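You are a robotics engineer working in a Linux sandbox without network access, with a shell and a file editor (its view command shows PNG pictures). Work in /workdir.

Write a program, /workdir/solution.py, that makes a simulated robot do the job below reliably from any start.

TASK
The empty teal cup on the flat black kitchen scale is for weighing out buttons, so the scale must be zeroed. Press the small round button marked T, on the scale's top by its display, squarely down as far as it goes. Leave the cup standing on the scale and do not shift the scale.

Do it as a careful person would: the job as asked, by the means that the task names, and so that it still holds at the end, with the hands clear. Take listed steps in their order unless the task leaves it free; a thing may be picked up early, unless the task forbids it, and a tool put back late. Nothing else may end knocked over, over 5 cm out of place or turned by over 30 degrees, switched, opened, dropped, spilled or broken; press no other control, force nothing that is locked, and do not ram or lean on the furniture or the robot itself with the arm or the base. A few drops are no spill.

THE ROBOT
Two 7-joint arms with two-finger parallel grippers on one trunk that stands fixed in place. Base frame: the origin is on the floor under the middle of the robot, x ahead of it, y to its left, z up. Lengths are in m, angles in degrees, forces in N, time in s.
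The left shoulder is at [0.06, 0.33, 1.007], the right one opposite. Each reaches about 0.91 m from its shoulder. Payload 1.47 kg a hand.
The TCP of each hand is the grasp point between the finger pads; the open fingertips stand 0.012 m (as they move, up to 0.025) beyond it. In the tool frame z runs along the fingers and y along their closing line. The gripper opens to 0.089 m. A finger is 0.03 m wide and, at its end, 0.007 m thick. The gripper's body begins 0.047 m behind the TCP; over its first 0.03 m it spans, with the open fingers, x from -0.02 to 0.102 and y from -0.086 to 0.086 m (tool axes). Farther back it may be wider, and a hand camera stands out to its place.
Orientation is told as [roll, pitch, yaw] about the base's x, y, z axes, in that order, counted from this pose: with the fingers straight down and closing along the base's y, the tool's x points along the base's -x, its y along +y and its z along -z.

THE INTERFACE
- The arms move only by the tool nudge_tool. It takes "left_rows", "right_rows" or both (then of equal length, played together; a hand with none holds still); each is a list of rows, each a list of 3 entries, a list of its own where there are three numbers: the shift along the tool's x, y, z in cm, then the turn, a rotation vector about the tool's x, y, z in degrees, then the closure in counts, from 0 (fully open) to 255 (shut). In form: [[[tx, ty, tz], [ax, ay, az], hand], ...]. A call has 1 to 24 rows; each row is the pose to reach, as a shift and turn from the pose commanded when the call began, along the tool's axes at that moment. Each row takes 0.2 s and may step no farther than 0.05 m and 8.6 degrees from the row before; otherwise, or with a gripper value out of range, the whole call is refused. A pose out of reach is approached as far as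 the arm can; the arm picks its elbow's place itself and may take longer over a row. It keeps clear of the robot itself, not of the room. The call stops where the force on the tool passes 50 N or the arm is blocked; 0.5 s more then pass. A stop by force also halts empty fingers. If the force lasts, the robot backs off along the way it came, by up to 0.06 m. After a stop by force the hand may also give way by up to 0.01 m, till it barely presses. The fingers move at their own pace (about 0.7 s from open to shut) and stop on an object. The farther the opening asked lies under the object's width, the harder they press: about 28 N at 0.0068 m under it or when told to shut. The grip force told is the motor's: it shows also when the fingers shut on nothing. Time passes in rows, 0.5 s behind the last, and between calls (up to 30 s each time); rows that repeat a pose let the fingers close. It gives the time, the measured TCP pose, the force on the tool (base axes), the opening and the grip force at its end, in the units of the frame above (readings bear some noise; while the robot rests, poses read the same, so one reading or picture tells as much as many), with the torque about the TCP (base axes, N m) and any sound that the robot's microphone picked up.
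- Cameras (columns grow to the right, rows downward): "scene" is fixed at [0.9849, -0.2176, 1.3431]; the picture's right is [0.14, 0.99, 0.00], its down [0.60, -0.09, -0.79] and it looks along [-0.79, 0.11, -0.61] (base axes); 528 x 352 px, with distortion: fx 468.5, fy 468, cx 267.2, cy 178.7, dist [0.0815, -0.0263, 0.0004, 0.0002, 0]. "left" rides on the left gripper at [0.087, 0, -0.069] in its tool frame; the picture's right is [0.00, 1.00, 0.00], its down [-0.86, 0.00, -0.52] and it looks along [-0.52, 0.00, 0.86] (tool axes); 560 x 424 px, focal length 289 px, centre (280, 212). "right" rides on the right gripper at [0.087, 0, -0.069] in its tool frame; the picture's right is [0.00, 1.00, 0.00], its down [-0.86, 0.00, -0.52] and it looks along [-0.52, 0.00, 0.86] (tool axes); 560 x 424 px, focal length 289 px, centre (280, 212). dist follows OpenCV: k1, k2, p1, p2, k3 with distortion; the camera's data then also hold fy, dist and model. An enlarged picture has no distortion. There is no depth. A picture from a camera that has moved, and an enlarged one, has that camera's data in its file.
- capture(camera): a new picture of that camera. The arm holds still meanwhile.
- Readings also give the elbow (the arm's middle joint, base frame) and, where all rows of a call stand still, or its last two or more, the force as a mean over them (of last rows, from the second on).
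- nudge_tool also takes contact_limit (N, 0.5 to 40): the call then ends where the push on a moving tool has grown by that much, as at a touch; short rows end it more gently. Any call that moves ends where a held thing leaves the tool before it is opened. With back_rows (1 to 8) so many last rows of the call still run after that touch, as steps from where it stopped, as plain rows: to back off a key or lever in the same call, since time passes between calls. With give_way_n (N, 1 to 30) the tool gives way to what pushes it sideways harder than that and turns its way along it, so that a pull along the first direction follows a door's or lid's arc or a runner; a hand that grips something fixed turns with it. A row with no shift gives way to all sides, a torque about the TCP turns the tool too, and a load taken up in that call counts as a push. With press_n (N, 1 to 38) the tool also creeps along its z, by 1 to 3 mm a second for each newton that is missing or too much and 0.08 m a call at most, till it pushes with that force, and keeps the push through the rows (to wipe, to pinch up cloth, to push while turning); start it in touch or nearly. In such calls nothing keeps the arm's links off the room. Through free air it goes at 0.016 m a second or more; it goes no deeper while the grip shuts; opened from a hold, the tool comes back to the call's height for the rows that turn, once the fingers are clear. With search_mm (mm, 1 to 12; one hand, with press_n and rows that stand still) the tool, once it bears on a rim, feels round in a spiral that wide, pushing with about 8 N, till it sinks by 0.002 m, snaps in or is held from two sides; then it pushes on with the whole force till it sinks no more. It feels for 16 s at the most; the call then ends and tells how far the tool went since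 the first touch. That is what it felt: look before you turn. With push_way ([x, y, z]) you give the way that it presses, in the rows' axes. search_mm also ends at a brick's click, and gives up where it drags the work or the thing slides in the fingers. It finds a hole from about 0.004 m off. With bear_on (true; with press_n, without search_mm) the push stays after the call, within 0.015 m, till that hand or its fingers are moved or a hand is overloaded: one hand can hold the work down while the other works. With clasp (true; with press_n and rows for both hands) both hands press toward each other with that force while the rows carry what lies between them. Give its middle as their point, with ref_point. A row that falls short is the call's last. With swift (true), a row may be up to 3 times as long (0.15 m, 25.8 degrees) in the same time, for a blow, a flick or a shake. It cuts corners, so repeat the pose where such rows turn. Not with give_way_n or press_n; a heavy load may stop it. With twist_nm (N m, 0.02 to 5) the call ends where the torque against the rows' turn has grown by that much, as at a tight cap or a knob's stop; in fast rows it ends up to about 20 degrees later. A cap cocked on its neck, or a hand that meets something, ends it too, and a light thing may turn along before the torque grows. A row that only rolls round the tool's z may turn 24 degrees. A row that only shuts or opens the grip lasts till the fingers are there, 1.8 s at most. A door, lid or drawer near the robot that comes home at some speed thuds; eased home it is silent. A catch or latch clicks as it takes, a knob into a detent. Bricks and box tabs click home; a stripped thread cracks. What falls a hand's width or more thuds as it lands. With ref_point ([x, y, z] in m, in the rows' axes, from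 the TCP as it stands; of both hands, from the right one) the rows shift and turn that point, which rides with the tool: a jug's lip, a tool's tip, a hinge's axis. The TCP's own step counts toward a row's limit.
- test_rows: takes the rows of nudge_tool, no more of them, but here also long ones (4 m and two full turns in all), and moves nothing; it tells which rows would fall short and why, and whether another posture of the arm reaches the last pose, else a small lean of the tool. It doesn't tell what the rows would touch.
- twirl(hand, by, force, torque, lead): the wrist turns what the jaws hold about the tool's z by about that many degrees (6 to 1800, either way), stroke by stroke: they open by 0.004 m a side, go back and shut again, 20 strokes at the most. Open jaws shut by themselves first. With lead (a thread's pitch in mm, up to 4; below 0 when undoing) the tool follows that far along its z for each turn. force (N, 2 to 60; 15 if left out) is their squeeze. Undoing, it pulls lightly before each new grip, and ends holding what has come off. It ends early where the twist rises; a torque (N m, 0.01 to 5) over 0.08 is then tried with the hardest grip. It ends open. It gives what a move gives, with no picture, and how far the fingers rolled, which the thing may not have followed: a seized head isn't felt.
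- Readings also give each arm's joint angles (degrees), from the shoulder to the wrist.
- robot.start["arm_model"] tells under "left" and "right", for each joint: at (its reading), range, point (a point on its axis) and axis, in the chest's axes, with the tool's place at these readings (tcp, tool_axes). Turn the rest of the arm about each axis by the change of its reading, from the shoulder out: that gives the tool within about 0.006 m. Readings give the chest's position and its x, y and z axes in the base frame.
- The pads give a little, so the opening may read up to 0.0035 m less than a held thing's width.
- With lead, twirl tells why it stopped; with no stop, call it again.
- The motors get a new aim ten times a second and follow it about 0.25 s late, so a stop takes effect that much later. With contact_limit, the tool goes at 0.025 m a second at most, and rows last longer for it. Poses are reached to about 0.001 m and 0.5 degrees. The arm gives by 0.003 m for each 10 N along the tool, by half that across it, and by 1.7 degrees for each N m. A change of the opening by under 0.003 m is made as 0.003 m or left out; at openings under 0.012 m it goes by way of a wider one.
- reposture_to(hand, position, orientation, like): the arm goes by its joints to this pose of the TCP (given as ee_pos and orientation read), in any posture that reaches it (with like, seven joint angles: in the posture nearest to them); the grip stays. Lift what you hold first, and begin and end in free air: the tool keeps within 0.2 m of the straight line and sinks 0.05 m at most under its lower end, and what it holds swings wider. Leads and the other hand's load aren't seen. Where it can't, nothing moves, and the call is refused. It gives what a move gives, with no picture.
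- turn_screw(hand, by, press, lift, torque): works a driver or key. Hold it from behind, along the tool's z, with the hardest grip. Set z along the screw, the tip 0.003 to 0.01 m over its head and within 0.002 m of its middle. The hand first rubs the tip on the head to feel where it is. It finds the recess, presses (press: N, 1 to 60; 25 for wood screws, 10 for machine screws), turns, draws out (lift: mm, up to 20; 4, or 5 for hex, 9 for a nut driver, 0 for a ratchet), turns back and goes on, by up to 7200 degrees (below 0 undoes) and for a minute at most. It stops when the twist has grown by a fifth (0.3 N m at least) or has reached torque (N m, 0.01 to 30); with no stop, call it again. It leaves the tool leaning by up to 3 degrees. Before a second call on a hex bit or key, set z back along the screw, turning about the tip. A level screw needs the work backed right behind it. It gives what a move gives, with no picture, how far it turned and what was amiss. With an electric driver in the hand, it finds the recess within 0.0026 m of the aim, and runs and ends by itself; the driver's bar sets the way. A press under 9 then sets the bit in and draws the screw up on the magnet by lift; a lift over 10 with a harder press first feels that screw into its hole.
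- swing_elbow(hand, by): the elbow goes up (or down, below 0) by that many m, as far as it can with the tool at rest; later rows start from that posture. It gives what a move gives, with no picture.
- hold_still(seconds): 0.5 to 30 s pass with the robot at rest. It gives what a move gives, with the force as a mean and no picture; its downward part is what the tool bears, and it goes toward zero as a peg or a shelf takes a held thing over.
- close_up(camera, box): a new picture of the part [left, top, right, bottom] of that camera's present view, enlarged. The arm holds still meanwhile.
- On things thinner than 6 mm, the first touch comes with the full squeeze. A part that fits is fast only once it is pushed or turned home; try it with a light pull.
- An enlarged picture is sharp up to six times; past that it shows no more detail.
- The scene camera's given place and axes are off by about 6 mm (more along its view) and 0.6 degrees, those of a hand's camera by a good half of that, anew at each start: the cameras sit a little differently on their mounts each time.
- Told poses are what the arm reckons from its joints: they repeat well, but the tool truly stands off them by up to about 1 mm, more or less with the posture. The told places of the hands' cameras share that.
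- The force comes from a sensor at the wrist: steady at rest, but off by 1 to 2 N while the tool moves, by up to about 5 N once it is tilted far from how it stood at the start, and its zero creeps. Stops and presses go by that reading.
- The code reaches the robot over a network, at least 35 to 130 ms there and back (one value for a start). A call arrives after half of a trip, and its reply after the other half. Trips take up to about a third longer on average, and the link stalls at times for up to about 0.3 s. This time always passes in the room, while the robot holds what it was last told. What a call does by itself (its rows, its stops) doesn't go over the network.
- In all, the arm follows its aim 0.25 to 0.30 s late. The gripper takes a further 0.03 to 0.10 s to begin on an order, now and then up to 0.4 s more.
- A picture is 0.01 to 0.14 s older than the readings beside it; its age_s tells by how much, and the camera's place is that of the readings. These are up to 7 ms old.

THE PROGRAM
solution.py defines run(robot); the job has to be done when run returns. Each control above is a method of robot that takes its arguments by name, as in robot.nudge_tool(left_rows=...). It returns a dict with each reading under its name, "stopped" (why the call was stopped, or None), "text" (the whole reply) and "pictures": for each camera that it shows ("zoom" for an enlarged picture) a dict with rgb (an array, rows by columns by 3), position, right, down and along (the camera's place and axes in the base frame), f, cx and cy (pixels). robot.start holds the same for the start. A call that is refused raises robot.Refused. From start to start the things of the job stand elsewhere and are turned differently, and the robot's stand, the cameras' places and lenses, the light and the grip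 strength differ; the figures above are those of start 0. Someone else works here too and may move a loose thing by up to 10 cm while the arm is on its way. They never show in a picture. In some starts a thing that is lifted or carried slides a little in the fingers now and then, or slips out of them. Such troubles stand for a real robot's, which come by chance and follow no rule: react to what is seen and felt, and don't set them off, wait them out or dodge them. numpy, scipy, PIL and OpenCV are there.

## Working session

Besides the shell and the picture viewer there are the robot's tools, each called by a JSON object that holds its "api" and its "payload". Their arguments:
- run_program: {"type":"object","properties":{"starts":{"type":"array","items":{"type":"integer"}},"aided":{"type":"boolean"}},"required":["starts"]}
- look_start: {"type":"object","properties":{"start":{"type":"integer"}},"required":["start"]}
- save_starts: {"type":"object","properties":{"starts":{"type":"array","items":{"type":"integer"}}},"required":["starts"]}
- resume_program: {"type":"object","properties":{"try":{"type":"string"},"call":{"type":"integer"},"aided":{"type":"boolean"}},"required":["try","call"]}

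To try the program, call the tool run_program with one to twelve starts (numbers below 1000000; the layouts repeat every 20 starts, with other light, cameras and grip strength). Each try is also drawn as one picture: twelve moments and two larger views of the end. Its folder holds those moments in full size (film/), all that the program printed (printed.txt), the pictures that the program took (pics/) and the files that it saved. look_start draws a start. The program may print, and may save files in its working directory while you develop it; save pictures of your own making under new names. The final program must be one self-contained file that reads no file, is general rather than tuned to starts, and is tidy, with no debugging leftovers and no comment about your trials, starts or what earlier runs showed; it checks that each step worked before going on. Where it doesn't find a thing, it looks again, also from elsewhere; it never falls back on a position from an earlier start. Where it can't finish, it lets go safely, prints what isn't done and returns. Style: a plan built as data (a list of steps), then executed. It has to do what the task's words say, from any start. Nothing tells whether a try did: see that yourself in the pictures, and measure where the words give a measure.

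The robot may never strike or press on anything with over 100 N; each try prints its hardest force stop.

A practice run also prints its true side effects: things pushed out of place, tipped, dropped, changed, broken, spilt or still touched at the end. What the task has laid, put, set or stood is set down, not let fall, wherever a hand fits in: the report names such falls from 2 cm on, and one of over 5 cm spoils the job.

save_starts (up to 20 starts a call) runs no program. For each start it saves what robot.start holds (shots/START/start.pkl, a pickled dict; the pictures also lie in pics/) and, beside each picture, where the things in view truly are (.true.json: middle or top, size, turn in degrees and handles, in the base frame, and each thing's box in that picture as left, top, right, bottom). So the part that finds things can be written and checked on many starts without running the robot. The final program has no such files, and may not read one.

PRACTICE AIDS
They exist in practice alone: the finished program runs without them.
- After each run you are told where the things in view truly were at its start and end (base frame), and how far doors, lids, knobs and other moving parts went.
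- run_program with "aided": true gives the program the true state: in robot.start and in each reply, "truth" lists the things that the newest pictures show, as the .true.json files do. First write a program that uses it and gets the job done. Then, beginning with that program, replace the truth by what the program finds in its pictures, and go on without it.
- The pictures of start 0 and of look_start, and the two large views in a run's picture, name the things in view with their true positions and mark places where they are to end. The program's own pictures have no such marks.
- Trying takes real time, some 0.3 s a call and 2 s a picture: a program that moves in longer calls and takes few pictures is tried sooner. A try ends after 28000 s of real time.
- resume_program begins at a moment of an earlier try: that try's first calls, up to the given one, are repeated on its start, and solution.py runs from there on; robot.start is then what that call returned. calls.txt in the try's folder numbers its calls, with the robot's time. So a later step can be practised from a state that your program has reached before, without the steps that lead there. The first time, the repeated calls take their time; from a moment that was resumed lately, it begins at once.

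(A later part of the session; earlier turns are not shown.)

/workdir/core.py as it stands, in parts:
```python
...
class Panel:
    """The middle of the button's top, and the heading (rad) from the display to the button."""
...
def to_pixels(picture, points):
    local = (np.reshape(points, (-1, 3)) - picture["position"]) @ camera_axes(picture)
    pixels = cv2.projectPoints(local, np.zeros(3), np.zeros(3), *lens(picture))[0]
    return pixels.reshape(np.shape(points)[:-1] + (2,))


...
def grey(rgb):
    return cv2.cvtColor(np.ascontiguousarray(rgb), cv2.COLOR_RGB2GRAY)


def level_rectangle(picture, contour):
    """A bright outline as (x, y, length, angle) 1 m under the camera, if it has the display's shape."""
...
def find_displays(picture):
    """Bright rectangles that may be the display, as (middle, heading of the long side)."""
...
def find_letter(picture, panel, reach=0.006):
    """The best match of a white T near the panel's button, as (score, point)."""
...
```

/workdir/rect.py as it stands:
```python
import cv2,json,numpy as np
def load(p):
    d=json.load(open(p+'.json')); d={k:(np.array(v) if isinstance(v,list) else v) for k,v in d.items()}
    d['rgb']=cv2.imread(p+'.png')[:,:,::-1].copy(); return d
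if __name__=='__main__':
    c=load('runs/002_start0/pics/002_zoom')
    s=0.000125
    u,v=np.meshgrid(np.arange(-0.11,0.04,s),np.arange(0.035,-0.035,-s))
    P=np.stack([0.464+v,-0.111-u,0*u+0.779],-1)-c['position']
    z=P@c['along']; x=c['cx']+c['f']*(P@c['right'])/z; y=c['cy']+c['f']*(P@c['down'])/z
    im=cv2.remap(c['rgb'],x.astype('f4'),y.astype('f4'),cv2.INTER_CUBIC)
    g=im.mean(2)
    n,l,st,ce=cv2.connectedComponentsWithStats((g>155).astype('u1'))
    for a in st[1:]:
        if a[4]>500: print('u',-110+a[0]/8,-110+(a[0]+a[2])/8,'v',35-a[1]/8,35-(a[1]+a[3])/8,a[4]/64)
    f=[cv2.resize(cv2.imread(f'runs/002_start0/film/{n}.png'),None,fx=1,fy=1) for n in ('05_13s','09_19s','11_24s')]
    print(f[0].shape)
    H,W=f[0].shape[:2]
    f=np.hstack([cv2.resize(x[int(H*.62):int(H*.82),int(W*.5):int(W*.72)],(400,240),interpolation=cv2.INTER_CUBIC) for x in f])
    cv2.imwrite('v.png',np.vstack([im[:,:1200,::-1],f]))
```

View /workdir/runs/006_start53/film.png

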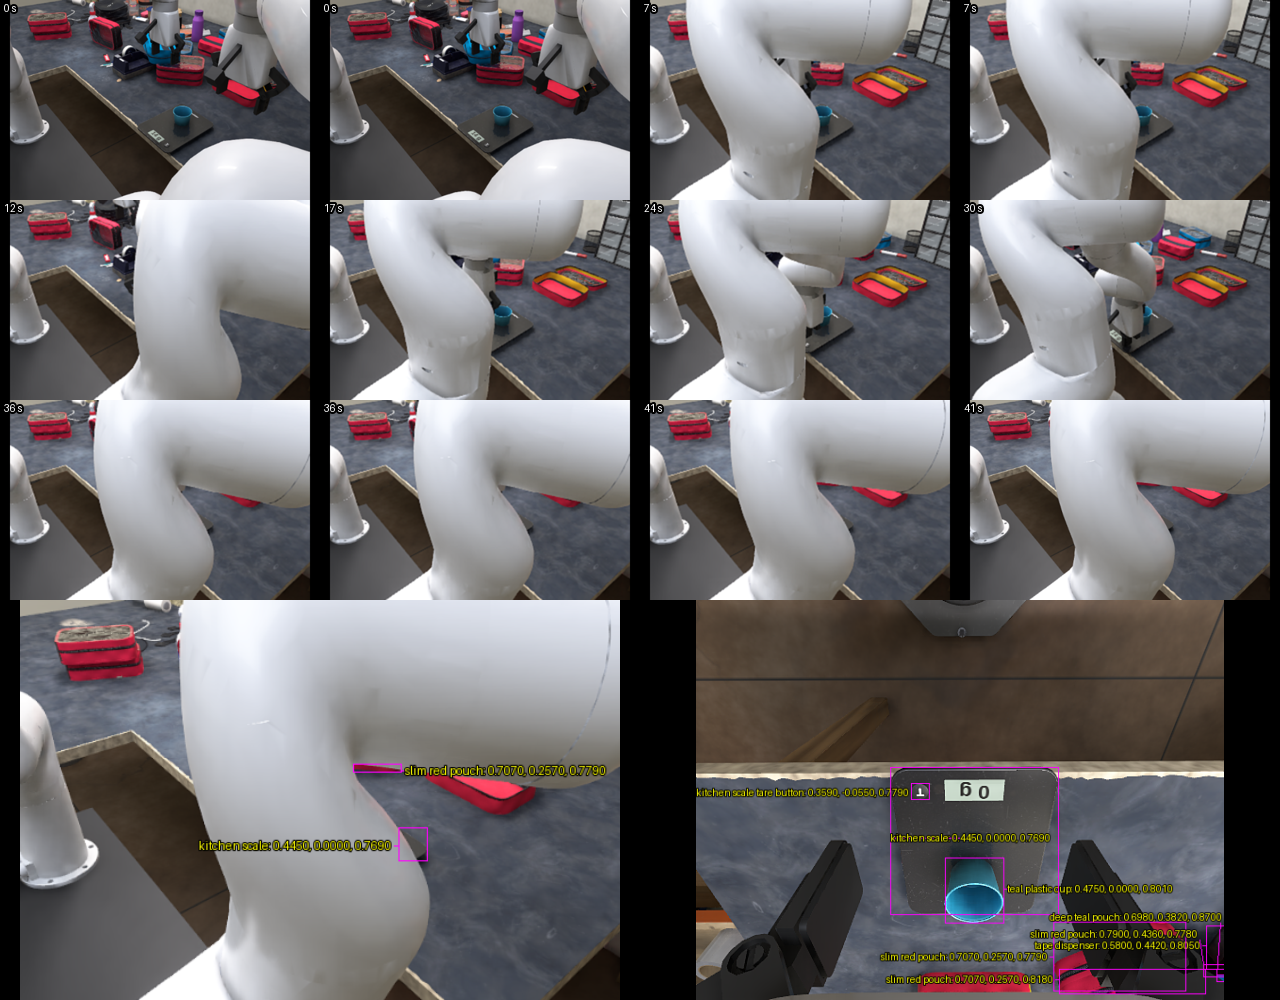

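```bash
cd /workdir; cat > mont.py <<'E'
import sys,glob,cv2,numpy as np,os
fs=[f for f in sorted(glob.glob(sys.argv[1]+'/pics/*.png')) if not os.path.basename(f).startswith('000')]
ims=[]
for f in fs:
    a=cv2.imread(f); s=min(320/a.shape[1],242/a.shape[0]); a=cv2.resize(a,None,fx=s,fy=s,interpolation=cv2.INTER_AREA)
    im=np.zeros((244,322,3),np.uint8); im[:a.shape[0],:a.shape[1]]=a
    cv2.putText(im,os.path.basename(f)[:-4],(4,236),0,0.5,(0,255,255),1); ims.append(im)
while len(ims)%5: ims.append(ims[0]*0)
cv2.imwrite('v.png',np.vstack([np.hstack(ims[i:i+5]) for i in range(0,len(ims),5)]))
E
python3 mont.py runs/006_start53
```

```text
(no output)
```

View /workdir/v.png

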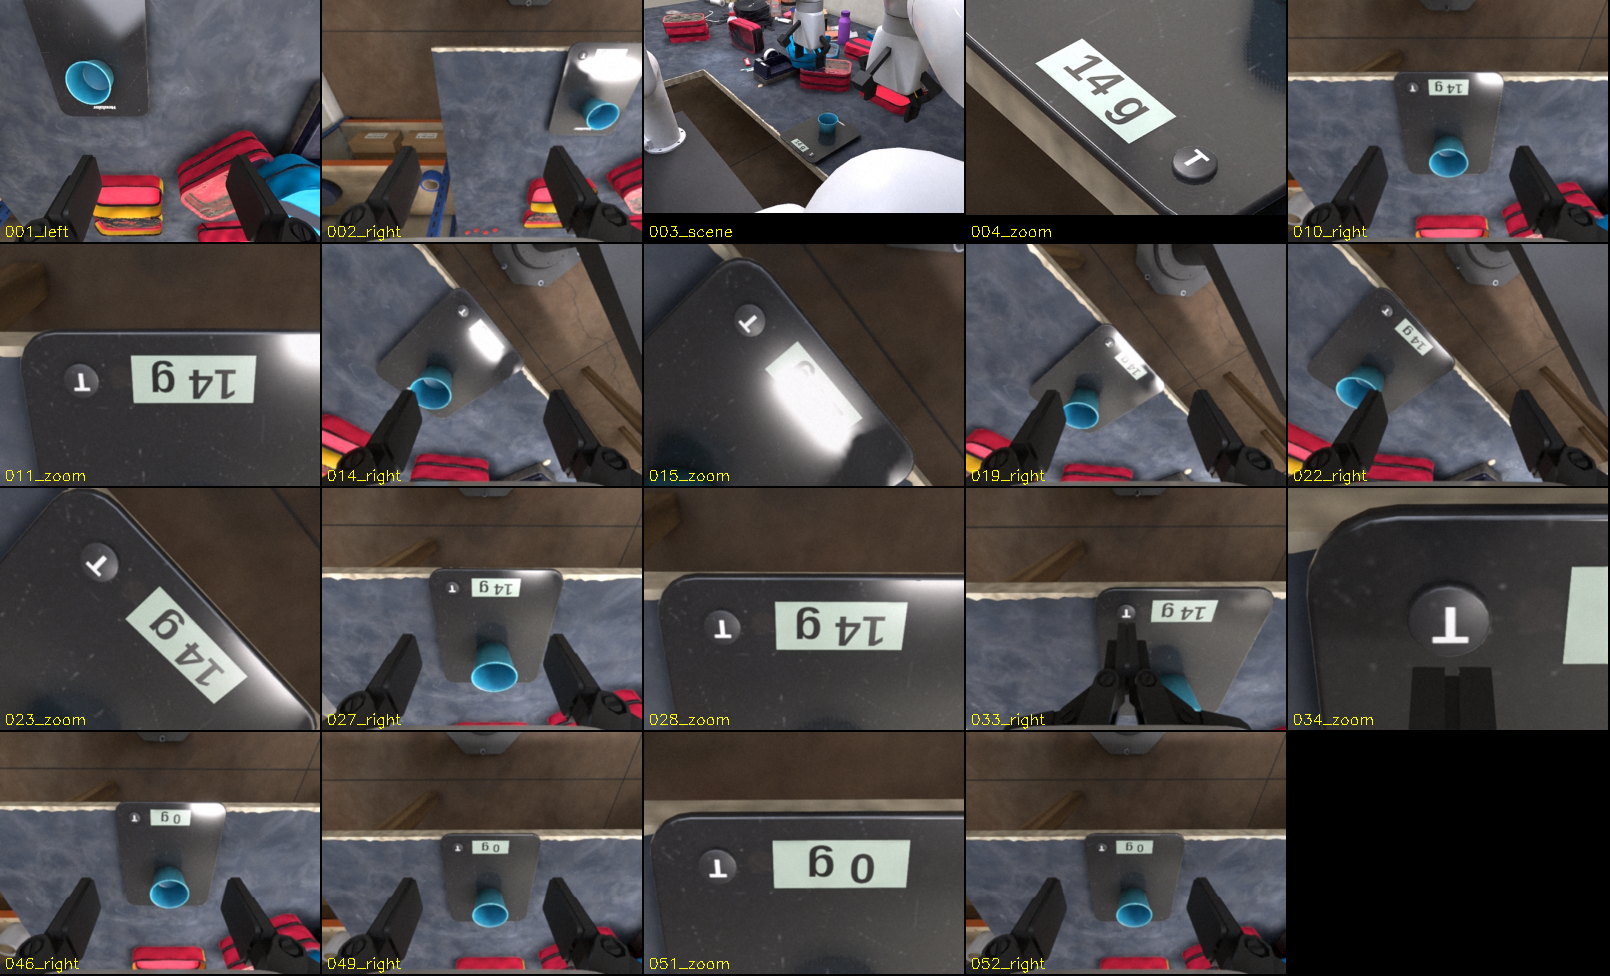

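```bash
cd /workdir; python3 - <<'E'
from core import *
from rect import load
p=load('runs/006_start53/pics/046_right')
for d,a in find_displays(p):
    print(d,np.degrees(a),to_pixels(p,d))
    for h in (a,a+np.pi):
        print('  ',find_letter(p,Panel(d-Panel(np.zeros(3),h).display,h)))
image = cv2.GaussianBlur(grey(p["rgb"]), (0, 0), 0.7)
for level in range(50,251,8):
    cs,_=cv2.findContours((image > level).astype(np.uint8), cv2.RETR_LIST,cv2.CHAIN_APPROX_SIMPLE)
    for c in cs:
        if cv2.pointPolygonTest(c,(325,152),False)>0: print(level,cv2.boundingRect(c),level_rectangle(p,c))
E
sed -n 30,50p runs/006_start53/calls.txt
```

```text
[ 0.21944128 -0.055284    0.23374661] 87.72367095947266 [262.48111556   7.76224614]
   (0.5108684301376343, array([ 0.22078673, -0.00129484,  0.23574661]))
   (0.4119907021522522, array([ 0.22348237, -0.10468349,  0.23574661]))
50 (0, 0, 560, 424) None
58 (0, 0, 560, 424) None
66 (0, 65, 560, 359) None
74 (0, 66, 560, 358) None
82 (0, 120, 560, 304) None
90 (83, 122, 477, 302) None
98 (194, 122, 366, 281) None
106 (263, 123, 297, 49) None
114 (263, 123, 297, 42) None
122 (263, 123, 297, 42) None
130 (263, 123, 297, 41) None
138 (264, 124, 296, 40) None
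146 (264, 124, 296, 40) None
154 (264, 124, 296, 40) None
162 (264, 124, 296, 40) None
170 (264, 124, 296, 40) None
178 (264, 124, 132, 40) None
186 (264, 125, 131, 38) None
194 (265, 125, 130, 38) None
202 (265, 125, 130, 38) None
210 (265, 125, 130, 38) None
218 (277, 125, 118, 38) None
226 (300, 125, 94, 37) None
234 (314, 137, 21, 25) None
30 23.8 s close_up
31 26.1 s nudge_tool
32 29.7 s nudge_tool
33 31.1 s nudge_tool
34 32.4 s nudge_tool
35 33.8 s nudge_tool
36 35.9 s nudge_tool
37 37.5 s nudge_tool
38 37.6 s test_rows
39 39.1 s nudge_tool
40 39.2 s capture
41 39.4 s test_rows
42 40.8 s nudge_tool
43 41.0 s capture
44 41.1 s close_up
45 41.3 s capture
```

{"api": "run_program", "payload": {"starts": [21,22,23,24,25,26,27,28,29,30,31,32]}}

```text
start 21: the program ran to its end; ended at 36 s after 36 calls; force stops 0; side effects: none; picture: runs/007_start21/film.png
truly, at the start (base frame, m): kitchen scale tare button middle [0.372, -0.055, 0.779], slid to -0.0 (shut 0.0, open 0.002); teal plastic cup middle [0.488, 0.0, 0.801], turned -90.0 degrees; kitchen scale middle [0.458, 0.0, 0.769], turned -90.0 degrees; slim red pouch middle [0.707, 0.257, 0.818]; slim red pouch middle [0.707, 0.257, 0.779]; wooden toggle middle [0.471, 0.407, 0.762], turned -152.0 degrees; deep teal pouch middle [0.698, 0.382, 0.87]; tape dispenser middle [0.58, 0.442, 0.805], turned -90.0 degrees
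truly, at the end (base frame, m): kitchen scale tare button middle [0.372, -0.055, 0.779], slid to -0.0 (shut 0.0, open 0.002); teal plastic cup middle [0.488, 0.0, 0.801], turned -90.0 degrees; kitchen scale middle [0.458, 0.0, 0.769], turned -90.0 degrees; wooden toggle middle [0.471, 0.407, 0.762], turned -152.0 degrees; deep teal pouch middle [0.698, 0.382, 0.87]; tape dispenser middle [0.58, 0.442, 0.805], turned -90.0 degrees; slim red pouch middle [0.707, 0.257, 0.818]; slim red pouch middle [0.707, 0.257, 0.779]; shallow teal pouch middle [0.777, 0.408, 0.82]
truly, parts that move: kitchen scale tare button slides from 0 (shut) to 2 (open) mm: -0 at the start, -0 to 2 on the way, -0 at the end
#   0.0 find the scale         [ 0.3743 -0.0554  0.7731] 
#   2.7 choose a hand          [ 0.3743 -0.0554  0.7731] right {'press': 0, 'side': 50}
#   5.8 view the panel         [ 0.3702 -0.0577  0.7803] score 0.94 spacing 54.80 chars [[10.0, 15.2, 0.0], [11.8, 15.0, 6.8], [11.0, 16.4, 8.0]]
#  10.5 view it from the side  [ 0.372  -0.0576  0.7787] score 0.93 spacing 54.40 chars [[10.2, 15.2, 0.0], [11.8, 15.2, 6.6], [11.0, 16.4, 7.8]]
#  13.4 view it from close by  [ 0.3705 -0.0578  0.7802] score 0.94 spacing 54.80 chars [[10.2, 15.2, 0.0], [11.8, 15.2, 6.8], [11.0, 16.4, 7.8]]
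#  13.4 locate the button      [ 0.3714 -0.0568  0.7797] mount [ 0.8718  0.3392  0.2342 -1.7615  0.8255  0.0124] misfit 0.41
#  16.7 shut the fingers       [ 0.3714 -0.0568  0.7797] 
#  20.1 aim at the T           [ 0.3716 -0.056   0.7797] 
#  26.6 touch the button       [ 0.3716 -0.056   0.7797] tcp [0.3716, -0.0559, 0.8045] ori [0.1, 0.2, -0.3] F [0.1, -0.2, 0.4] depth -0.8 heard None []
#  29.2 press it to its stop   [ 0.3716 -0.056   0.7797] tcp [0.3713, -0.0557, 0.8023] ori [0.1, 0.1, -0.4] F [0.4, -1.6, 5.6] depth 1.4 heard None []
#  34.5 withdraw               [ 0.3716 -0.056   0.7797] 
#  36.0 check the display      [ 0.3716 -0.056   0.7797] score 0.94 spacing 54.80 chars [[10.4, 15.4, 11.0], [10.8, 16.2, 8.0]]
The T button was pressed to its stop, and the display reads zero.
#  36.0 report                 [ 0.3716 -0.056   0.7797]

start 22: the program ran to its end; ended at 38 s after 37 calls; force stops 0; side effects: none; picture: runs/007_start22/film.png
truly, at the start (base frame, m): kitchen scale tare button middle [0.414, -0.083, 0.779], slid to -0.0 (shut 0.0, open 0.002); teal plastic cup middle [0.53, -0.028, 0.801], turned -90.0 degrees; kitchen scale middle [0.5, -0.028, 0.769], turned -90.0 degrees; slim red pouch middle [0.657, 0.307, 0.818]; slim red pouch middle [0.657, 0.307, 0.779]; deep teal pouch middle [0.648, 0.432, 0.87]
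truly, at the end (base frame, m): kitchen scale tare button middle [0.414, -0.083, 0.779], slid to -0.0 (shut 0.0, open 0.002); teal plastic cup middle [0.53, -0.028, 0.801], turned -90.0 degrees; kitchen scale middle [0.5, -0.028, 0.769], turned -90.0 degrees; deep teal pouch middle [0.648, 0.432, 0.87]; slim red pouch middle [0.657, 0.307, 0.818]; tape roll on its spool middle [0.524, 0.519, 0.842], turned 96.0 degrees; slim red pouch middle [0.657, 0.307, 0.779]; wooden toggle middle [0.421, 0.457, 0.762], turned -152.0 degrees; tape dispenser middle [0.53, 0.492, 0.805], turned -90.0 degrees; shallow teal pouch middle [0.727, 0.458, 0.82]; slim red pouch middle [0.74, 0.486, 0.778]
truly, parts that move: kitchen scale tare button slides from 0 (shut) to 2 (open) mm: -0 at the start, -0 to 2 on the way, -0 at the end
#   0.0 find the scale         [ 0.4139 -0.0819  0.7759] 
#   2.6 choose a hand          [ 0.4139 -0.0819  0.7759] right {'press': 0, 'side': 50}
#   5.5 view the panel         [ 0.4111 -0.0829  0.787 ] score 0.93 spacing 54.80 chars [[10.2, 15.0, 0.0], [11.8, 15.2, 6.8], [11.0, 16.6, 7.8]]
#  10.0 view it from the side  [ 0.4117 -0.085   0.7864] score 0.85 spacing 54.40 chars [[10.2, 15.2, 0.0], [11.8, 15.2, 6.6], [11.0, 16.4, 7.8]]
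#  12.8 view it from close by  [ 0.4114 -0.083   0.7874] score 0.93 spacing 54.80 chars [[10.2, 15.0, 0.0], [11.8, 15.2, 6.6], [11.0, 16.4, 7.8]]
#  12.8 locate the button      [ 0.4139 -0.0839  0.7864] mount [-0.6856  1.3767  0.8532 -2.5907 -0.1734 -0.2841] misfit 0.52
#  16.0 shut the fingers       [ 0.4139 -0.0839  0.7864] 
#  19.4 aim at the T           [ 0.4138 -0.0833  0.7864] 
#  28.6 touch the button       [ 0.4138 -0.0833  0.7864] tcp [0.4144, -0.0831, 0.8049] ori [0.0, 0.0, -0.4] F [0.0, -0.4, 0.8] depth 5.5 heard None []
#  31.1 press it to its stop   [ 0.4138 -0.0833  0.7864] tcp [0.4146, -0.0829, 0.8027] ori [-0.1, 0.0, 0.0] F [-1.7, -1.8, 6.7] depth 7.7 heard None []
#  36.4 withdraw               [ 0.4138 -0.0833  0.7864] 
#  37.9 check the display      [ 0.4138 -0.0833  0.7864] score 0.93 spacing 54.80 chars [[10.2, 15.4, 11.0], [10.8, 16.2, 7.8]]
The T button was pressed to its stop, and the display reads zero.
#  37.9 report                 [ 0.4138 -0.0833  0.7864]

start 23: the program ran to its end; ended at 35 s after 36 calls; force stops 0; side effects: none; picture: runs/007_start23/film.png
truly, at the start (base frame, m): kitchen scale tare button middle [0.471, -0.005, 0.779], slid to -0.0 (shut 0.0, open 0.002); teal plastic cup middle [0.587, 0.05, 0.801], turned -90.0 degrees; kitchen scale middle [0.557, 0.05, 0.769], turned -90.0 degrees; slim red pouch middle [0.657, 0.307, 0.818]; deep teal pouch middle [0.648, 0.432, 0.87]; slim red pouch middle [0.657, 0.307, 0.779]; wooden toggle middle [0.421, 0.457, 0.762], turned -152.0 degrees; tape roll on its spool middle [0.524, 0.519, 0.842], turned 96.0 degrees; tape dispenser middle [0.53, 0.492, 0.805], turned -90.0 degrees
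truly, at the end (base frame, m): kitchen scale tare button middle [0.471, -0.005, 0.779], slid to -0.0 (shut 0.0, open 0.002); teal plastic cup middle [0.587, 0.05, 0.801], turned -90.0 degrees; kitchen scale middle [0.557, 0.05, 0.769], turned -90.0 degrees; tape roll on its spool middle [0.524, 0.519, 0.842], turned 96.0 degrees; deep teal pouch middle [0.648, 0.432, 0.87]; wooden toggle middle [0.421, 0.457, 0.762], turned -152.0 degrees; tape dispenser middle [0.53, 0.492, 0.805], turned -90.0 degrees; slim red pouch middle [0.657, 0.307, 0.818]; slim red pouch middle [0.657, 0.307, 0.779]; yellow-lined red pouch middle [0.823, 0.062, 0.772]; shallow teal pouch middle [0.727, 0.458, 0.82]; navy wiping rag middle [0.555, 0.613, 0.763], its own corners [[0.484, 0.632, 0.763], [0.489, 0.576, 0.761], [0.601, 0.55, 0.761], [0.607, 0.667, 0.761]], 100% lying open; slim red pouch middle [0.74, 0.486, 0.778]; gas lighter middle [0.49, 0.685, 0.766], turned -111.0 degrees
truly, parts that move: kitchen scale tare button slides from 0 (shut) to 2 (open) mm: -0 at the start, -0 to 2 on the way, -0 at the end
#   0.0 find the scale         [ 0.4736 -0.0051  0.7878] 
#   2.4 choose a hand          [ 0.4736 -0.0051  0.7878] right {'press': 0, 'side': 50}
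#   5.1 view the panel         [ 0.4736 -0.0076  0.7806] score 0.91 spacing 54.80 chars [[10.2, 15.2, 0.0], [11.8, 15.0, 6.8], [11.0, 16.4, 7.8]]
#   9.5 view it from the side  [ 0.4737 -0.0045  0.7811] score 0.82 spacing 54.40 chars [[10.2, 15.2, 0.0], [11.8, 15.2, 6.6], [11.0, 16.4, 7.8]]
#  12.4 view it from close by  [ 0.4731 -0.0073  0.7803] score 0.93 spacing 54.80 chars [[10.2, 15.2, 0.0], [11.8, 15.2, 6.8], [11.0, 16.4, 8.0]]
#  12.4 locate the button      [ 0.4704 -0.0054  0.779 ] mount [ 1.6068 -2.1192 -1.2231  3.7385  2.0504  1.0086] misfit 0.75
#  15.5 shut the fingers       [ 0.4704 -0.0054  0.779 ] 
#  18.9 aim at the T           [ 0.4702 -0.0052  0.779 ] 
#  25.0 touch the button       [ 0.4702 -0.0052  0.779 ] tcp [0.4706, -0.0049, 0.8041] ori [-0.1, -0.1, 0.0] F [-0.2, 0.0, 0.2] depth -1.1 heard None []
#  27.6 press it to its stop   [ 0.4702 -0.0052  0.779 ] tcp [0.471, -0.0049, 0.8019] ori [-0.1, -0.1, 0.0] F [-2.5, -1.9, 6.3] depth 1.1 heard None []
#  32.7 withdraw               [ 0.4702 -0.0052  0.779 ] 
#  34.1 check the display      [ 0.4702 -0.0052  0.779 ] score 0.92 spacing 54.80 chars [[10.4, 15.4, 11.0], [10.8, 16.2, 8.0]]
The T button was pressed to its stop, and the display reads zero.
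#  34.1 report                 [ 0.4702 -0.0052  0.779 ]

start 24: the program ran to its end; ended at 36 s after 36 calls; force stops 0; side effects: none; picture: runs/007_start24/film.png
truly, at the start (base frame, m): kitchen scale tare button middle [0.514, -0.165, 0.779], slid to -0.0 (shut 0.0, open 0.002); teal plastic cup middle [0.63, -0.11, 0.801], turned -90.0 degrees; kitchen scale middle [0.6, -0.11, 0.769], turned -90.0 degrees; slim red pouch middle [0.757, 0.307, 0.818]; slim red pouch middle [0.757, 0.307, 0.779]; deep teal pouch middle [0.748, 0.432, 0.87]
truly, at the end (base frame, m): kitchen scale tare button middle [0.514, -0.165, 0.779], slid to -0.0 (shut 0.0, open 0.002); teal plastic cup middle [0.63, -0.11, 0.801], turned -90.0 degrees; kitchen scale middle [0.6, -0.11, 0.769], turned -90.0 degrees; slim red pouch middle [0.757, 0.307, 0.818]; deep teal pouch middle [0.748, 0.432, 0.87]; slim red pouch middle [0.757, 0.307, 0.779]; tape dispenser middle [0.63, 0.492, 0.805], turned -90.0 degrees
truly, parts that move: kitchen scale tare button slides from 0 (shut) to 2 (open) mm: -0 at the start, -0 to 2 on the way, -0 at the end
#   0.0 find the scale         [ 0.5093 -0.1656  0.7855] 
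#   2.3 choose a hand          [ 0.5093 -0.1656  0.7855] right {'press': 0, 'side': 50}
#   5.0 view the panel         [ 0.5171 -0.1702  0.778 ] score 0.95 spacing 54.80 chars [[10.0, 15.0, 0.0], [11.6, 15.0, 6.8], [11.0, 16.2, 8.0]]
#  11.3 view it from the side  [ 0.5198 -0.1662  0.7761] score 0.84 spacing 54.40 chars [[10.0, 15.0, 0.0], [11.6, 15.0, 6.6], [11.0, 16.4, 7.8]]
#  14.2 view it from close by  [ 0.5165 -0.17    0.7779] score 0.96 spacing 54.60 chars [[10.0, 14.8, 0.0], [11.6, 14.8, 6.8], [11.0, 16.4, 8.0]]
#  14.2 locate the button      [ 0.5146 -0.1664  0.7764] mount [ 3.4026 -1.6667 -1.0157  3.4883  2.1193  0.4013] misfit 1.13
#  17.5 shut the fingers       [ 0.5146 -0.1664  0.7764] 
#  20.9 aim at the T           [ 0.5152 -0.1664  0.7764] 
#  26.3 touch the button       [ 0.5152 -0.1664  0.7764] tcp [0.5149, -0.1665, 0.8044] ori [0.1, -0.1, 0.0] F [0.0, -0.3, 0.9] depth -4.0 heard None []
#  28.9 press it to its stop   [ 0.5152 -0.1664  0.7764] tcp [0.5151, -0.1665, 0.8025] ori [0.1, -0.1, 0.0] F [-1.6, -1.3, 5.9] depth -2.1 heard None []
#  34.0 withdraw               [ 0.5152 -0.1664  0.7764] 
#  35.5 check the display      [ 0.5152 -0.1664  0.7764] score 0.94 spacing 54.60 chars [[10.0, 15.2, 11.0], [10.8, 16.0, 8.0]]
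The T button was pressed to its stop, and the display reads zero.
#  35.5 report                 [ 0.5152 -0.1664  0.7764]

start 25: the program ran to its end; ended at 37 s after 36 calls; force stops 0; side effects: none; picture: runs/007_start25/film.png
truly, at the start (base frame, m): kitchen scale tare button middle [0.438, -0.055, 0.779], slid to -0.0 (shut 0.0, open 0.002); teal plastic cup middle [0.554, 0.0, 0.801], turned -90.0 degrees; kitchen scale middle [0.524, 0.0, 0.769], turned -90.0 degrees; wooden toggle middle [0.521, 0.407, 0.762], turned -152.0 degrees; slim red pouch middle [0.757, 0.257, 0.818]; tape roll on its spool middle [0.624, 0.469, 0.842], turned 96.0 degrees; tape dispenser middle [0.63, 0.442, 0.805], turned -90.0 degrees; slim red pouch middle [0.757, 0.257, 0.779]; deep teal pouch middle [0.748, 0.382, 0.87]
truly, at the end (base frame, m): kitchen scale tare button middle [0.438, -0.055, 0.779], slid to -0.0 (shut 0.0, open 0.002); teal plastic cup middle [0.554, 0.0, 0.801], turned -90.0 degrees; kitchen scale middle [0.524, 0.0, 0.769], turned -90.0 degrees; wooden toggle middle [0.521, 0.407, 0.762], turned -152.0 degrees; tape roll on its spool middle [0.624, 0.469, 0.842], turned 96.0 degrees; tape dispenser middle [0.63, 0.442, 0.805], turned -90.0 degrees; deep teal pouch middle [0.748, 0.382, 0.87]; slim red pouch middle [0.757, 0.257, 0.818]; slim red pouch middle [0.757, 0.257, 0.779]
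truly, parts that move: kitchen scale tare button slides from 0 (shut) to 2 (open) mm: -0 at the start, -0 to 2 on the way, -0 at the end
#   0.0 find the scale         [ 0.4424 -0.0552  0.7761] 
#   2.5 choose a hand          [ 0.4424 -0.0552  0.7761] right {'press': 0, 'side': 50}
#   5.8 view the panel         [ 0.4373 -0.0574  0.7821] score 0.92 spacing 54.80 chars [[10.2, 15.0, 0.0], [11.8, 15.0, 6.6], [11.0, 16.4, 8.0]]
#  10.4 view it from the side  [ 0.4398 -0.0569  0.7808] score 0.90 spacing 54.40 chars [[10.2, 15.2, 0.0], [11.8, 15.2, 6.6], [11.0, 16.4, 8.0]]
#  13.4 view it from close by  [ 0.4377 -0.0573  0.7822] score 0.93 spacing 54.80 chars [[10.2, 15.2, 0.0], [11.8, 15.2, 6.8], [11.0, 16.4, 8.0]]
#  13.4 locate the button      [ 0.4385 -0.0554  0.7818] mount [ 1.6071  0.3813  0.2711 -1.7778  1.4961  0.1843] misfit 0.54
#  16.8 shut the fingers       [ 0.4385 -0.0554  0.7818] 
#  20.2 aim at the T           [ 0.4387 -0.055   0.7818] 
#  27.3 touch the button       [ 0.4387 -0.055   0.7818] tcp [0.4391, -0.0552, 0.8052] ori [-0.4, 0.1, 0.3] F [0.1, 0.2, 0.6] depth 0.6 heard None []
#  30.0 press it to its stop   [ 0.4387 -0.055   0.7818] tcp [0.4391, -0.0551, 0.803] ori [-0.4, 0.1, 0.3] F [-1.8, -0.6, 6.3] depth 2.8 heard None []
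#  35.3 withdraw               [ 0.4387 -0.055   0.7818] 
#  36.8 check the display      [ 0.4387 -0.055   0.7818] score 0.92 spacing 54.80 chars [[10.4, 15.2, 11.0], [10.8, 16.0, 8.2]]
The T button was pressed to its stop, and the display reads zero.
#  36.8 report                 [ 0.4387 -0.055   0.7818]

start 26: the program ran to its end; ended at 34 s after 36 calls; force stops 0; side effects: none; picture: runs/007_start26/film.png
truly, at the start (base frame, m): kitchen scale tare button middle [0.514, -0.042, 0.779], slid to -0.0 (shut 0.0, open 0.002); teal plastic cup middle [0.63, 0.013, 0.801], turned -90.0 degrees; kitchen scale middle [0.6, 0.013, 0.769], turned -90.0 degrees; slim red pouch middle [0.757, 0.357, 0.818]; slim red pouch middle [0.757, 0.357, 0.779]; deep teal pouch middle [0.748, 0.482, 0.87]
truly, at the end (base frame, m): kitchen scale tare button middle [0.514, -0.042, 0.779], slid to -0.0 (shut 0.0, open 0.002); teal plastic cup middle [0.63, 0.013, 0.801], turned -90.0 degrees; kitchen scale middle [0.6, 0.013, 0.769], turned -90.0 degrees; deep teal pouch middle [0.748, 0.482, 0.87]; slim red pouch middle [0.757, 0.357, 0.818]; tape dispenser middle [0.63, 0.542, 0.805], turned -90.0 degrees; slim red pouch middle [0.757, 0.357, 0.779]
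truly, parts that move: kitchen scale tare button slides from 0 (shut) to 2 (open) mm: -0 at the start, -0 to 2 on the way, -0 at the end
#   0.0 find the scale         [ 0.5133 -0.0386  0.7883] 
#   2.8 choose a hand          [ 0.5133 -0.0386  0.7883] right {'press': 0, 'side': 50}
#   5.7 view the panel         [ 0.5111 -0.0398  0.7779] score 0.93 spacing 54.60 chars [[10.0, 15.0, 0.0], [11.6, 15.0, 6.6], [11.0, 16.2, 8.0]]
#  10.2 view it from the side  [ 0.5106 -0.0421  0.7774] score 0.75 spacing 54.40 chars [[10.0, 14.8, 0.0], [11.6, 15.2, 6.6], [11.2, 16.2, 8.0]]
#  13.0 view it from close by  [ 0.5109 -0.0396  0.7781] score 0.94 spacing 54.60 chars [[10.0, 14.8, 0.0], [11.6, 15.0, 6.8], [10.8, 16.2, 8.0]]
#  13.0 locate the button      [ 0.5134 -0.0416  0.776 ] mount [-1.6604  1.0377  0.6058 -1.5222  0.0596  0.4868] misfit 0.55
#  16.2 shut the fingers       [ 0.5134 -0.0416  0.776 ] 
#  19.6 aim at the T           [ 0.5142 -0.041   0.776 ] 
#  24.7 touch the button       [ 0.5142 -0.041   0.776 ] tcp [0.5147, -0.0411, 0.8046] ori [0.1, 0.2, 0.0] F [-0.1, -0.2, 1.0] depth -4.6 heard None []
#  27.3 press it to its stop   [ 0.5142 -0.041   0.776 ] tcp [0.5147, -0.0408, 0.803] ori [0.2, 0.1, 0.0] F [-1.4, -0.1, 6.1] depth -3.0 heard None []
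#  32.3 withdraw               [ 0.5142 -0.041   0.776 ] 
#  33.8 check the display      [ 0.5142 -0.041   0.776 ] score 0.93 spacing 54.80 chars [[10.2, 15.4, 11.0], [10.8, 16.2, 8.2]]
The T button was pressed to its stop, and the display reads zero.
#  33.8 report                 [ 0.5142 -0.041   0.776 ]

start 27: the program ran to its end; ended at 34 s after 36 calls; force stops 0; side effects: none; picture: runs/007_start27/film.png
truly, at the start (base frame, m): kitchen scale tare button middle [0.414, -0.087, 0.779], slid to -0.0 (shut 0.0, open 0.002); teal plastic cup middle [0.53, -0.032, 0.801], turned -90.0 degrees; kitchen scale middle [0.5, -0.032, 0.769], turned -90.0 degrees; slim red pouch middle [0.657, 0.358, 0.818]; slim red pouch middle [0.657, 0.358, 0.779]
truly, at the end (base frame, m): kitchen scale tare button middle [0.414, -0.087, 0.779], slid to -0.0 (shut 0.0, open 0.002); teal plastic cup middle [0.53, -0.032, 0.801], turned -90.0 degrees; kitchen scale middle [0.5, -0.032, 0.769], turned -90.0 degrees; slim red pouch middle [0.657, 0.358, 0.818]; deep teal pouch middle [0.648, 0.482, 0.87]; slim red pouch middle [0.657, 0.358, 0.779]; tape dispenser middle [0.53, 0.542, 0.805], turned -90.0 degrees; shallow teal pouch middle [0.727, 0.509, 0.82]
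truly, parts that move: kitchen scale tare button slides from 0 (shut) to 2 (open) mm: -0 at the start, -0 to 2 on the way, -0 at the end
#   0.0 find the scale         [ 0.412  -0.0882  0.7844] 
#   2.5 choose a hand          [ 0.412  -0.0882  0.7844] right {'press': 0, 'side': 50}
#   6.0 view the panel         [ 0.4168 -0.0892  0.7741] score 0.93 spacing 54.60 chars [[10.0, 15.2, 0.0], [11.6, 15.0, 6.8], [11.0, 16.2, 8.0]]
#  10.5 view it from the side  [ 0.4177 -0.0858  0.773 ] score 0.91 spacing 54.40 chars [[10.0, 15.2, 0.0], [11.8, 15.2, 6.6], [11.0, 16.4, 7.8]]
#  13.4 view it from close by  [ 0.4167 -0.089   0.7739] score 0.95 spacing 54.80 chars [[10.0, 15.0, 0.0], [11.6, 15.0, 6.8], [11.0, 16.2, 8.0]]
#  13.4 locate the button      [ 0.4141 -0.0871  0.7732] mount [ 1.5441 -2.1014 -1.2922  1.9555  1.9271  0.8886] misfit 0.70
#  16.7 shut the fingers       [ 0.4141 -0.0871  0.7732] 
#  20.1 aim at the T           [ 0.4145 -0.0865  0.7732] 
#  24.9 touch the button       [ 0.4145 -0.0865  0.7732] tcp [0.4142, -0.0863, 0.8042] ori [0.1, 0.0, 0.2] F [0.0, 0.0, 0.9] depth -7.0 heard None []
#  27.6 press it to its stop   [ 0.4145 -0.0865  0.7732] tcp [0.4144, -0.0862, 0.8023] ori [0.1, 0.0, 0.2] F [-1.3, -0.4, 5.4] depth -5.1 heard None []
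#  32.6 withdraw               [ 0.4145 -0.0865  0.7732] 
#  34.1 check the display      [ 0.4145 -0.0865  0.7732] score 0.93 spacing 54.60 chars [[10.2, 15.4, 11.2], [10.6, 16.2, 8.0]]
The T button was pressed to its stop, and the display reads zero.
#  34.1 report                 [ 0.4145 -0.0865  0.7732]

start 28: the program ran to its end; ended at 35 s after 36 calls; force stops 0; side effects: none; picture: runs/007_start28/film.png
truly, at the start (base frame, m): kitchen scale tare button middle [0.464, -0.135, 0.779], slid to -0.0 (shut 0.0, open 0.002); teal plastic cup middle [0.58, -0.08, 0.801], turned -90.0 degrees; kitchen scale middle [0.55, -0.08, 0.769], turned -90.0 degrees
truly, at the end (base frame, m): kitchen scale tare button middle [0.464, -0.135, 0.779], slid to -0.0 (shut 0.0, open 0.002); teal plastic cup middle [0.58, -0.08, 0.801], turned -90.0 degrees; kitchen scale middle [0.55, -0.08, 0.769], turned -90.0 degrees; slim red pouch middle [0.707, 0.357, 0.818]
truly, parts that move: kitchen scale tare button slides from 0 (shut) to 2 (open) mm: -0 at the start, -0 to 2 on the way, -0 at the end
#   0.0 find the scale         [ 0.4584 -0.1359  0.7863] 
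#   2.2 choose a hand          [ 0.4584 -0.1359  0.7863] right {'press': 0, 'side': 50}
#   5.4 view the panel         [ 0.4671 -0.138   0.7801] score 0.95 spacing 54.60 chars [[10.0, 15.0, 0.0], [11.6, 15.0, 6.6], [11.0, 16.2, 8.0]]
#   9.8 view it from the side  [ 0.4681 -0.1344  0.779 ] score 0.84 spacing 54.60 chars [[10.2, 15.0, 0.0], [11.8, 15.0, 6.6], [11.0, 16.4, 8.0]]
#  12.5 view it from close by  [ 0.4674 -0.1377  0.7794] score 0.97 spacing 54.80 chars [[10.0, 15.0, 0.0], [11.6, 15.0, 7.0], [11.0, 16.2, 8.0]]
#  12.5 locate the button      [ 0.4643 -0.1358  0.7792] mount [ 1.4398 -2.3293 -1.4131  1.6958  2.425   1.0358] misfit 0.78
#  15.7 shut the fingers       [ 0.4643 -0.1358  0.7792] 
#  19.1 aim at the T           [ 0.4645 -0.1354  0.7792] 
#  25.2 touch the button       [ 0.4645 -0.1354  0.7792] tcp [0.4645, -0.1354, 0.8047] ori [-0.1, -0.1, -0.1] F [0.3, 0.4, 0.8] depth -1.5 heard click []
#  27.8 press it to its stop   [ 0.4645 -0.1354  0.7792] tcp [0.4648, -0.1352, 0.8027] ori [-0.1, -0.1, -0.1] F [-2.8, -0.3, 7.2] depth 0.5 heard None []
#  33.0 withdraw               [ 0.4645 -0.1354  0.7792] 
#  34.4 check the display      [ 0.4645 -0.1354  0.7792] score 0.95 spacing 54.60 chars [[10.0, 15.4, 11.2], [10.8, 16.0, 8.2]]
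The T button was pressed to its stop, and the display reads zero.
#  34.4 report                 [ 0.4645 -0.1354  0.7792]

start 29: the program ran to its end; ended at 38 s after 33 calls; force stops 0; side effects: none; picture: runs/007_start29/film.png
truly, at the start (base frame, m): kitchen scale tare button middle [0.464, -0.144, 0.779], slid to -0.0 (shut 0.0, open 0.002); teal plastic cup middle [0.58, -0.089, 0.801], turned -90.0 degrees; kitchen scale middle [0.55, -0.089, 0.769], turned -90.0 degrees; slim red pouch middle [0.707, 0.357, 0.818]; yellow-lined red pouch middle [0.873, 0.112, 0.772]; slim red pouch middle [0.707, 0.357, 0.779]
truly, at the end (base frame, m): kitchen scale tare button middle [0.464, -0.144, 0.779], slid to -0.0 (shut 0.0, open 0.002); teal plastic cup middle [0.58, -0.089, 0.801], turned -90.0 degrees; kitchen scale middle [0.55, -0.089, 0.769], turned -90.0 degrees; slim red pouch middle [0.707, 0.357, 0.818]; slim red pouch middle [0.707, 0.357, 0.779]; deep teal pouch middle [0.698, 0.482, 0.87]; wooden toggle middle [0.471, 0.507, 0.762], turned -152.0 degrees; tape roll on its spool middle [0.574, 0.569, 0.842], turned 96.0 degrees; tape dispenser middle [0.58, 0.542, 0.805], turned -90.0 degrees
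truly, parts that move: kitchen scale tare button slides from 0 (shut) to 2 (open) mm: -0 at the start, -0 to 2 on the way, -0 at the end
#   0.0 find the scale         [ 0.4662 -0.144   0.7776] 
#   2.9 choose a hand          [ 0.4662 -0.144   0.7776] right {'press': 0, 'side': 50}
#   6.8 view the panel         [ 0.4638 -0.1409  0.7837] score 0.94 spacing 54.60 chars [[10.0, 14.8, 0.0], [11.6, 14.6, 7.0], [10.8, 16.2, 8.2]]
#  10.0 view it from the side  [ 0.4617 -0.1426  0.7831] score 0.90 spacing 54.80 chars [[9.8, 14.8, 0.0], [11.6, 15.0, 6.8], [11.0, 16.4, 7.8]]
#  13.2 view it from close by  [ 0.4634 -0.1408  0.7838] score 0.96 spacing 54.60 chars [[10.0, 15.0, 0.0], [11.6, 15.0, 6.8], [10.8, 16.2, 8.2]]
#  13.2 locate the button      [ 0.4646 -0.1443  0.7819] mount [-2.8081  0.268   0.1895  0.2318 -1.3643 -0.0032] misfit 0.94
#  16.8 shut the fingers       [ 0.4646 -0.1443  0.7819] 
#  20.3 aim at the T           [ 0.4646 -0.1437  0.7819] 
#  27.8 touch the button       [ 0.4646 -0.1437  0.7819] tcp [0.4645, -0.1435, 0.8046] ori [-0.2, -0.1, -0.3] F [-0.1, 0.3, 0.7] depth 1.3 heard None []
#  30.5 press it to its stop   [ 0.4646 -0.1437  0.7819] tcp [0.4646, -0.1434, 0.8025] ori [-0.2, 0.0, -0.3] F [-2.8, -0.1, 7.6] depth 3.4 heard None []
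#  36.0 withdraw               [ 0.4646 -0.1437  0.7819] 
#  37.6 check the display      [ 0.4646 -0.1437  0.7819] score 0.94 spacing 54.60 chars [[10.2, 15.2, 11.2], [10.6, 16.0, 8.2]]
The T button was pressed to its stop, and the display reads zero.
#  37.6 report                 [ 0.4646 -0.1437  0.7819]

start 30: the program ran to its end; ended at 41 s after 37 calls; force stops 0; side effects: none; picture: runs/007_start30/film.png
truly, at the start (base frame, m): kitchen scale tare button middle [0.514, -0.15, 0.779], slid to -0.0 (shut 0.0, open 0.002); teal plastic cup middle [0.63, -0.095, 0.801], turned -90.0 degrees; kitchen scale middle [0.6, -0.095, 0.769], turned -90.0 degrees; slim red pouch middle [0.757, 0.258, 0.818]; wooden toggle middle [0.521, 0.407, 0.762], turned -152.0 degrees; slim red pouch middle [0.757, 0.258, 0.779]; deep teal pouch middle [0.748, 0.382, 0.87]; tape dispenser middle [0.63, 0.442, 0.805], turned -90.0 degrees; tape roll on its spool middle [0.624, 0.469, 0.842], turned 96.0 degrees
truly, at the end (base frame, m): kitchen scale tare button middle [0.514, -0.15, 0.779], slid to -0.0 (shut 0.0, open 0.002); teal plastic cup middle [0.63, -0.095, 0.801], turned -90.0 degrees; kitchen scale middle [0.6, -0.095, 0.769], turned -90.0 degrees; wooden toggle middle [0.521, 0.407, 0.762], turned -152.0 degrees; tape roll on its spool middle [0.624, 0.469, 0.842], turned 96.0 degrees; deep teal pouch middle [0.748, 0.382, 0.87]; slim red pouch middle [0.757, 0.258, 0.818]; tape dispenser middle [0.63, 0.442, 0.805], turned -90.0 degrees; slim red pouch middle [0.757, 0.258, 0.779]
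truly, parts that move: kitchen scale tare button slides from 0 (shut) to 2 (open) mm: -0 at the start, -0 to 2 on the way, -0 at the end
#   0.0 find the scale         [ 0.5119 -0.1461  0.785 ] 
#   2.5 choose a hand          [ 0.5119 -0.1461  0.785 ] right {'press': 0, 'side': 50}
#   6.0 view the panel         [ 0.512  -0.1492  0.7883] score 0.94 spacing 54.40 chars [[9.8, 14.8, 0.0], [11.6, 14.8, 7.0], [10.6, 16.0, 8.0]]
#  10.7 view it from the side  [ 0.5135 -0.1504  0.7865] score 0.85 spacing 54.40 chars [[10.0, 15.0, 0.0], [11.6, 15.0, 6.4], [11.2, 16.2, 7.8]]
#  13.8 view it from close by  [ 0.512  -0.1493  0.7875] score 0.96 spacing 54.40 chars [[10.0, 14.8, 0.0], [11.4, 15.0, 6.8], [10.8, 16.2, 8.2]]
#  13.8 locate the button      [ 0.5139 -0.1489  0.7849] mount [ 0.7284  0.6375  0.3582 -0.1255  0.5219 -0.0078] misfit 0.24
#  17.5 shut the fingers       [ 0.5139 -0.1489  0.7849] 
#  21.0 aim at the T           [ 0.5145 -0.1489  0.7849] 
#  30.2 touch the button       [ 0.5145 -0.1489  0.7849] tcp [0.5141, -0.1487, 0.8043] ori [0.0, -0.1, 0.1] F [-0.4, -0.4, 0.7] depth 4.6 heard None []
#  32.9 press it to its stop   [ 0.5145 -0.1489  0.7849] tcp [0.5145, -0.1484, 0.8022] ori [0.2, -0.2, 0.2] F [-0.6, 1.0, 6.5] depth 6.7 heard None []
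#  38.5 withdraw               [ 0.5145 -0.1489  0.7849] 
#  40.1 check the display      [ 0.5145 -0.1489  0.7849] score 0.95 spacing 54.60 chars [[10.0, 15.0, 11.2], [10.6, 16.0, 8.2]]
The T button was pressed to its stop, and the display reads zero.
#  40.1 report                 [ 0.5145 -0.1489  0.7849]

start 31: the program ran to its end; ended at 37 s after 36 calls; force stops 0; side effects: none; picture: runs/007_start31/film.png
truly, at the start (base frame, m): kitchen scale tare button middle [0.453, -0.055, 0.779], slid to -0.0 (shut 0.0, open 0.002); teal plastic cup middle [0.569, 0.0, 0.801], turned -90.0 degrees; kitchen scale middle [0.539, 0.0, 0.769], turned -90.0 degrees; slim red pouch middle [0.757, 0.257, 0.818]; wooden toggle middle [0.521, 0.407, 0.762], turned -152.0 degrees; slim red pouch middle [0.757, 0.257, 0.779]; deep teal pouch middle [0.748, 0.382, 0.87]
truly, at the end (base frame, m): kitchen scale tare button middle [0.453, -0.055, 0.779], slid to -0.0 (shut 0.0, open 0.002); teal plastic cup middle [0.569, 0.0, 0.801], turned -90.0 degrees; kitchen scale middle [0.539, 0.0, 0.769], turned -90.0 degrees; wooden toggle middle [0.521, 0.407, 0.762], turned -152.0 degrees; tape roll on its spool middle [0.624, 0.469, 0.842], turned 96.0 degrees; tape dispenser middle [0.63, 0.442, 0.805], turned -90.0 degrees; deep teal pouch middle [0.748, 0.382, 0.87]; slim red pouch middle [0.757, 0.257, 0.818]; slim red pouch middle [0.757, 0.257, 0.779]
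truly, parts that move: kitchen scale tare button slides from 0 (shut) to 2 (open) mm: -0 at the start, -0 to 2 on the way, -0 at the end
#   0.0 find the scale         [ 0.4544 -0.0539  0.7809] 
#   2.7 choose a hand          [ 0.4544 -0.0539  0.7809] right {'press': 0, 'side': 50}
#   5.5 view the panel         [ 0.4578 -0.0584  0.7795] score 0.92 spacing 54.80 chars [[10.2, 15.2, 0.0], [11.8, 15.2, 6.6], [11.0, 16.6, 8.0]]
#  10.5 view it from the side  [ 0.4589 -0.0524  0.7799] score 0.90 spacing 54.40 chars [[10.2, 15.2, 0.0], [11.8, 15.2, 6.8], [11.0, 16.4, 7.8]]
#  13.4 view it from close by  [ 0.4578 -0.0576  0.78  ] score 0.93 spacing 54.80 chars [[10.2, 15.0, 0.0], [11.8, 15.2, 7.0], [11.0, 16.4, 7.8]]
#  13.4 locate the button      [ 0.4528 -0.0543  0.7805] mount [ 2.4758 -3.6256 -2.2365  2.0253  4.0783  1.939 ] misfit 1.21
#  16.8 shut the fingers       [ 0.4528 -0.0543  0.7805] 
#  20.3 aim at the T           [ 0.4524 -0.0541  0.7805] 
#  27.2 touch the button       [ 0.4524 -0.0541  0.7805] tcp [0.4526, -0.0543, 0.8043] ori [-0.1, 0.0, 0.2] F [0.4, -0.1, 0.5] depth 0.2 heard None []
#  29.9 press it to its stop   [ 0.4524 -0.0541  0.7805] tcp [0.4528, -0.054, 0.8022] ori [-0.1, 0.0, 0.2] F [-1.4, -1.4, 5.3] depth 2.3 heard None []
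#  35.2 withdraw               [ 0.4524 -0.0541  0.7805] 
#  36.7 check the display      [ 0.4524 -0.0541  0.7805] score 0.92 spacing 54.80 chars [[10.2, 15.4, 11.0], [11.0, 16.4, 7.8]]
The T button was pressed to its stop, and the display reads zero.
#  36.7 report                 [ 0.4524 -0.0541  0.7805]

start 32: the program ran to its end; ended at 36 s after 36 calls; force stops 0; side effects: none; picture: runs/007_start32/film.png
truly, at the start (base frame, m): kitchen scale tare button middle [0.464, -0.154, 0.779], slid to -0.0 (shut 0.0, open 0.002); teal plastic cup middle [0.58, -0.099, 0.801], turned -90.0 degrees; kitchen scale middle [0.55, -0.099, 0.769], turned -90.0 degrees; slim red pouch middle [0.707, 0.307, 0.818]; slim red pouch middle [0.707, 0.307, 0.779]
truly, at the end (base frame, m): kitchen scale tare button middle [0.464, -0.154, 0.779], slid to -0.0 (shut 0.0, open 0.002); teal plastic cup middle [0.58, -0.099, 0.801], turned -90.0 degrees; kitchen scale middle [0.55, -0.099, 0.769], turned -90.0 degrees; slim red pouch middle [0.707, 0.307, 0.818]; deep teal pouch middle [0.698, 0.432, 0.87]; slim red pouch middle [0.707, 0.307, 0.779]; wooden toggle middle [0.471, 0.457, 0.762], turned -152.0 degrees; tape roll on its spool middle [0.574, 0.519, 0.842], turned 96.0 degrees; tape dispenser middle [0.58, 0.492, 0.805], turned -90.0 degrees
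truly, parts that move: kitchen scale tare button slides from 0 (shut) to 2 (open) mm: -0 at the start, -0 to 2 on the way, -0 at the end
#   0.0 find the scale         [ 0.4662 -0.1501  0.7785] 
#   2.6 choose a hand          [ 0.4662 -0.1501  0.7785] right {'press': 0, 'side': 50}
#   5.5 view the panel         [ 0.4646 -0.1545  0.7833] score 0.96 spacing 54.60 chars [[10.0, 14.8, 0.0], [11.6, 14.8, 7.0], [10.8, 16.2, 8.0]]
#  10.0 view it from the side  [ 0.4659 -0.1544  0.7821] score 0.89 spacing 54.40 chars [[10.0, 15.0, 0.0], [11.6, 15.0, 6.6], [10.8, 16.4, 7.8]]
#  12.8 view it from close by  [ 0.4648 -0.1545  0.7834] score 0.97 spacing 54.60 chars [[10.0, 15.0, 0.0], [11.6, 15.0, 6.8], [10.8, 16.2, 8.2]]
#  12.8 locate the button      [ 0.4654 -0.1539  0.7824] mount [ 0.6655 -0.0603 -0.0526 -1.4184  0.7612  0.1008] misfit 0.32
#  16.0 shut the fingers       [ 0.4654 -0.1539  0.7824] 
#  19.4 aim at the T           [ 0.4654 -0.1533  0.7824] 
#  26.3 touch the button       [ 0.4654 -0.1533  0.7824] tcp [0.4657, -0.1529, 0.8049] ori [0.1, 0.0, 0.3] F [-0.3, 0.3, 1.0] depth 1.5 heard None []
#  28.9 press it to its stop   [ 0.4654 -0.1533  0.7824] tcp [0.4657, -0.153, 0.803] ori [0.1, 0.0, 0.2] F [-1.7, 0.0, 5.4] depth 3.4 heard None []
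#  34.5 withdraw               [ 0.4654 -0.1533  0.7824] 
#  35.9 check the display      [ 0.4654 -0.1533  0.7824] score 0.96 spacing 54.60 chars [[10.2, 15.2, 11.0], [10.6, 16.0, 8.2]]
The T button was pressed to its stop, and the display reads zero.
#  35.9 report                 [ 0.4654 -0.1533  0.7824]
```

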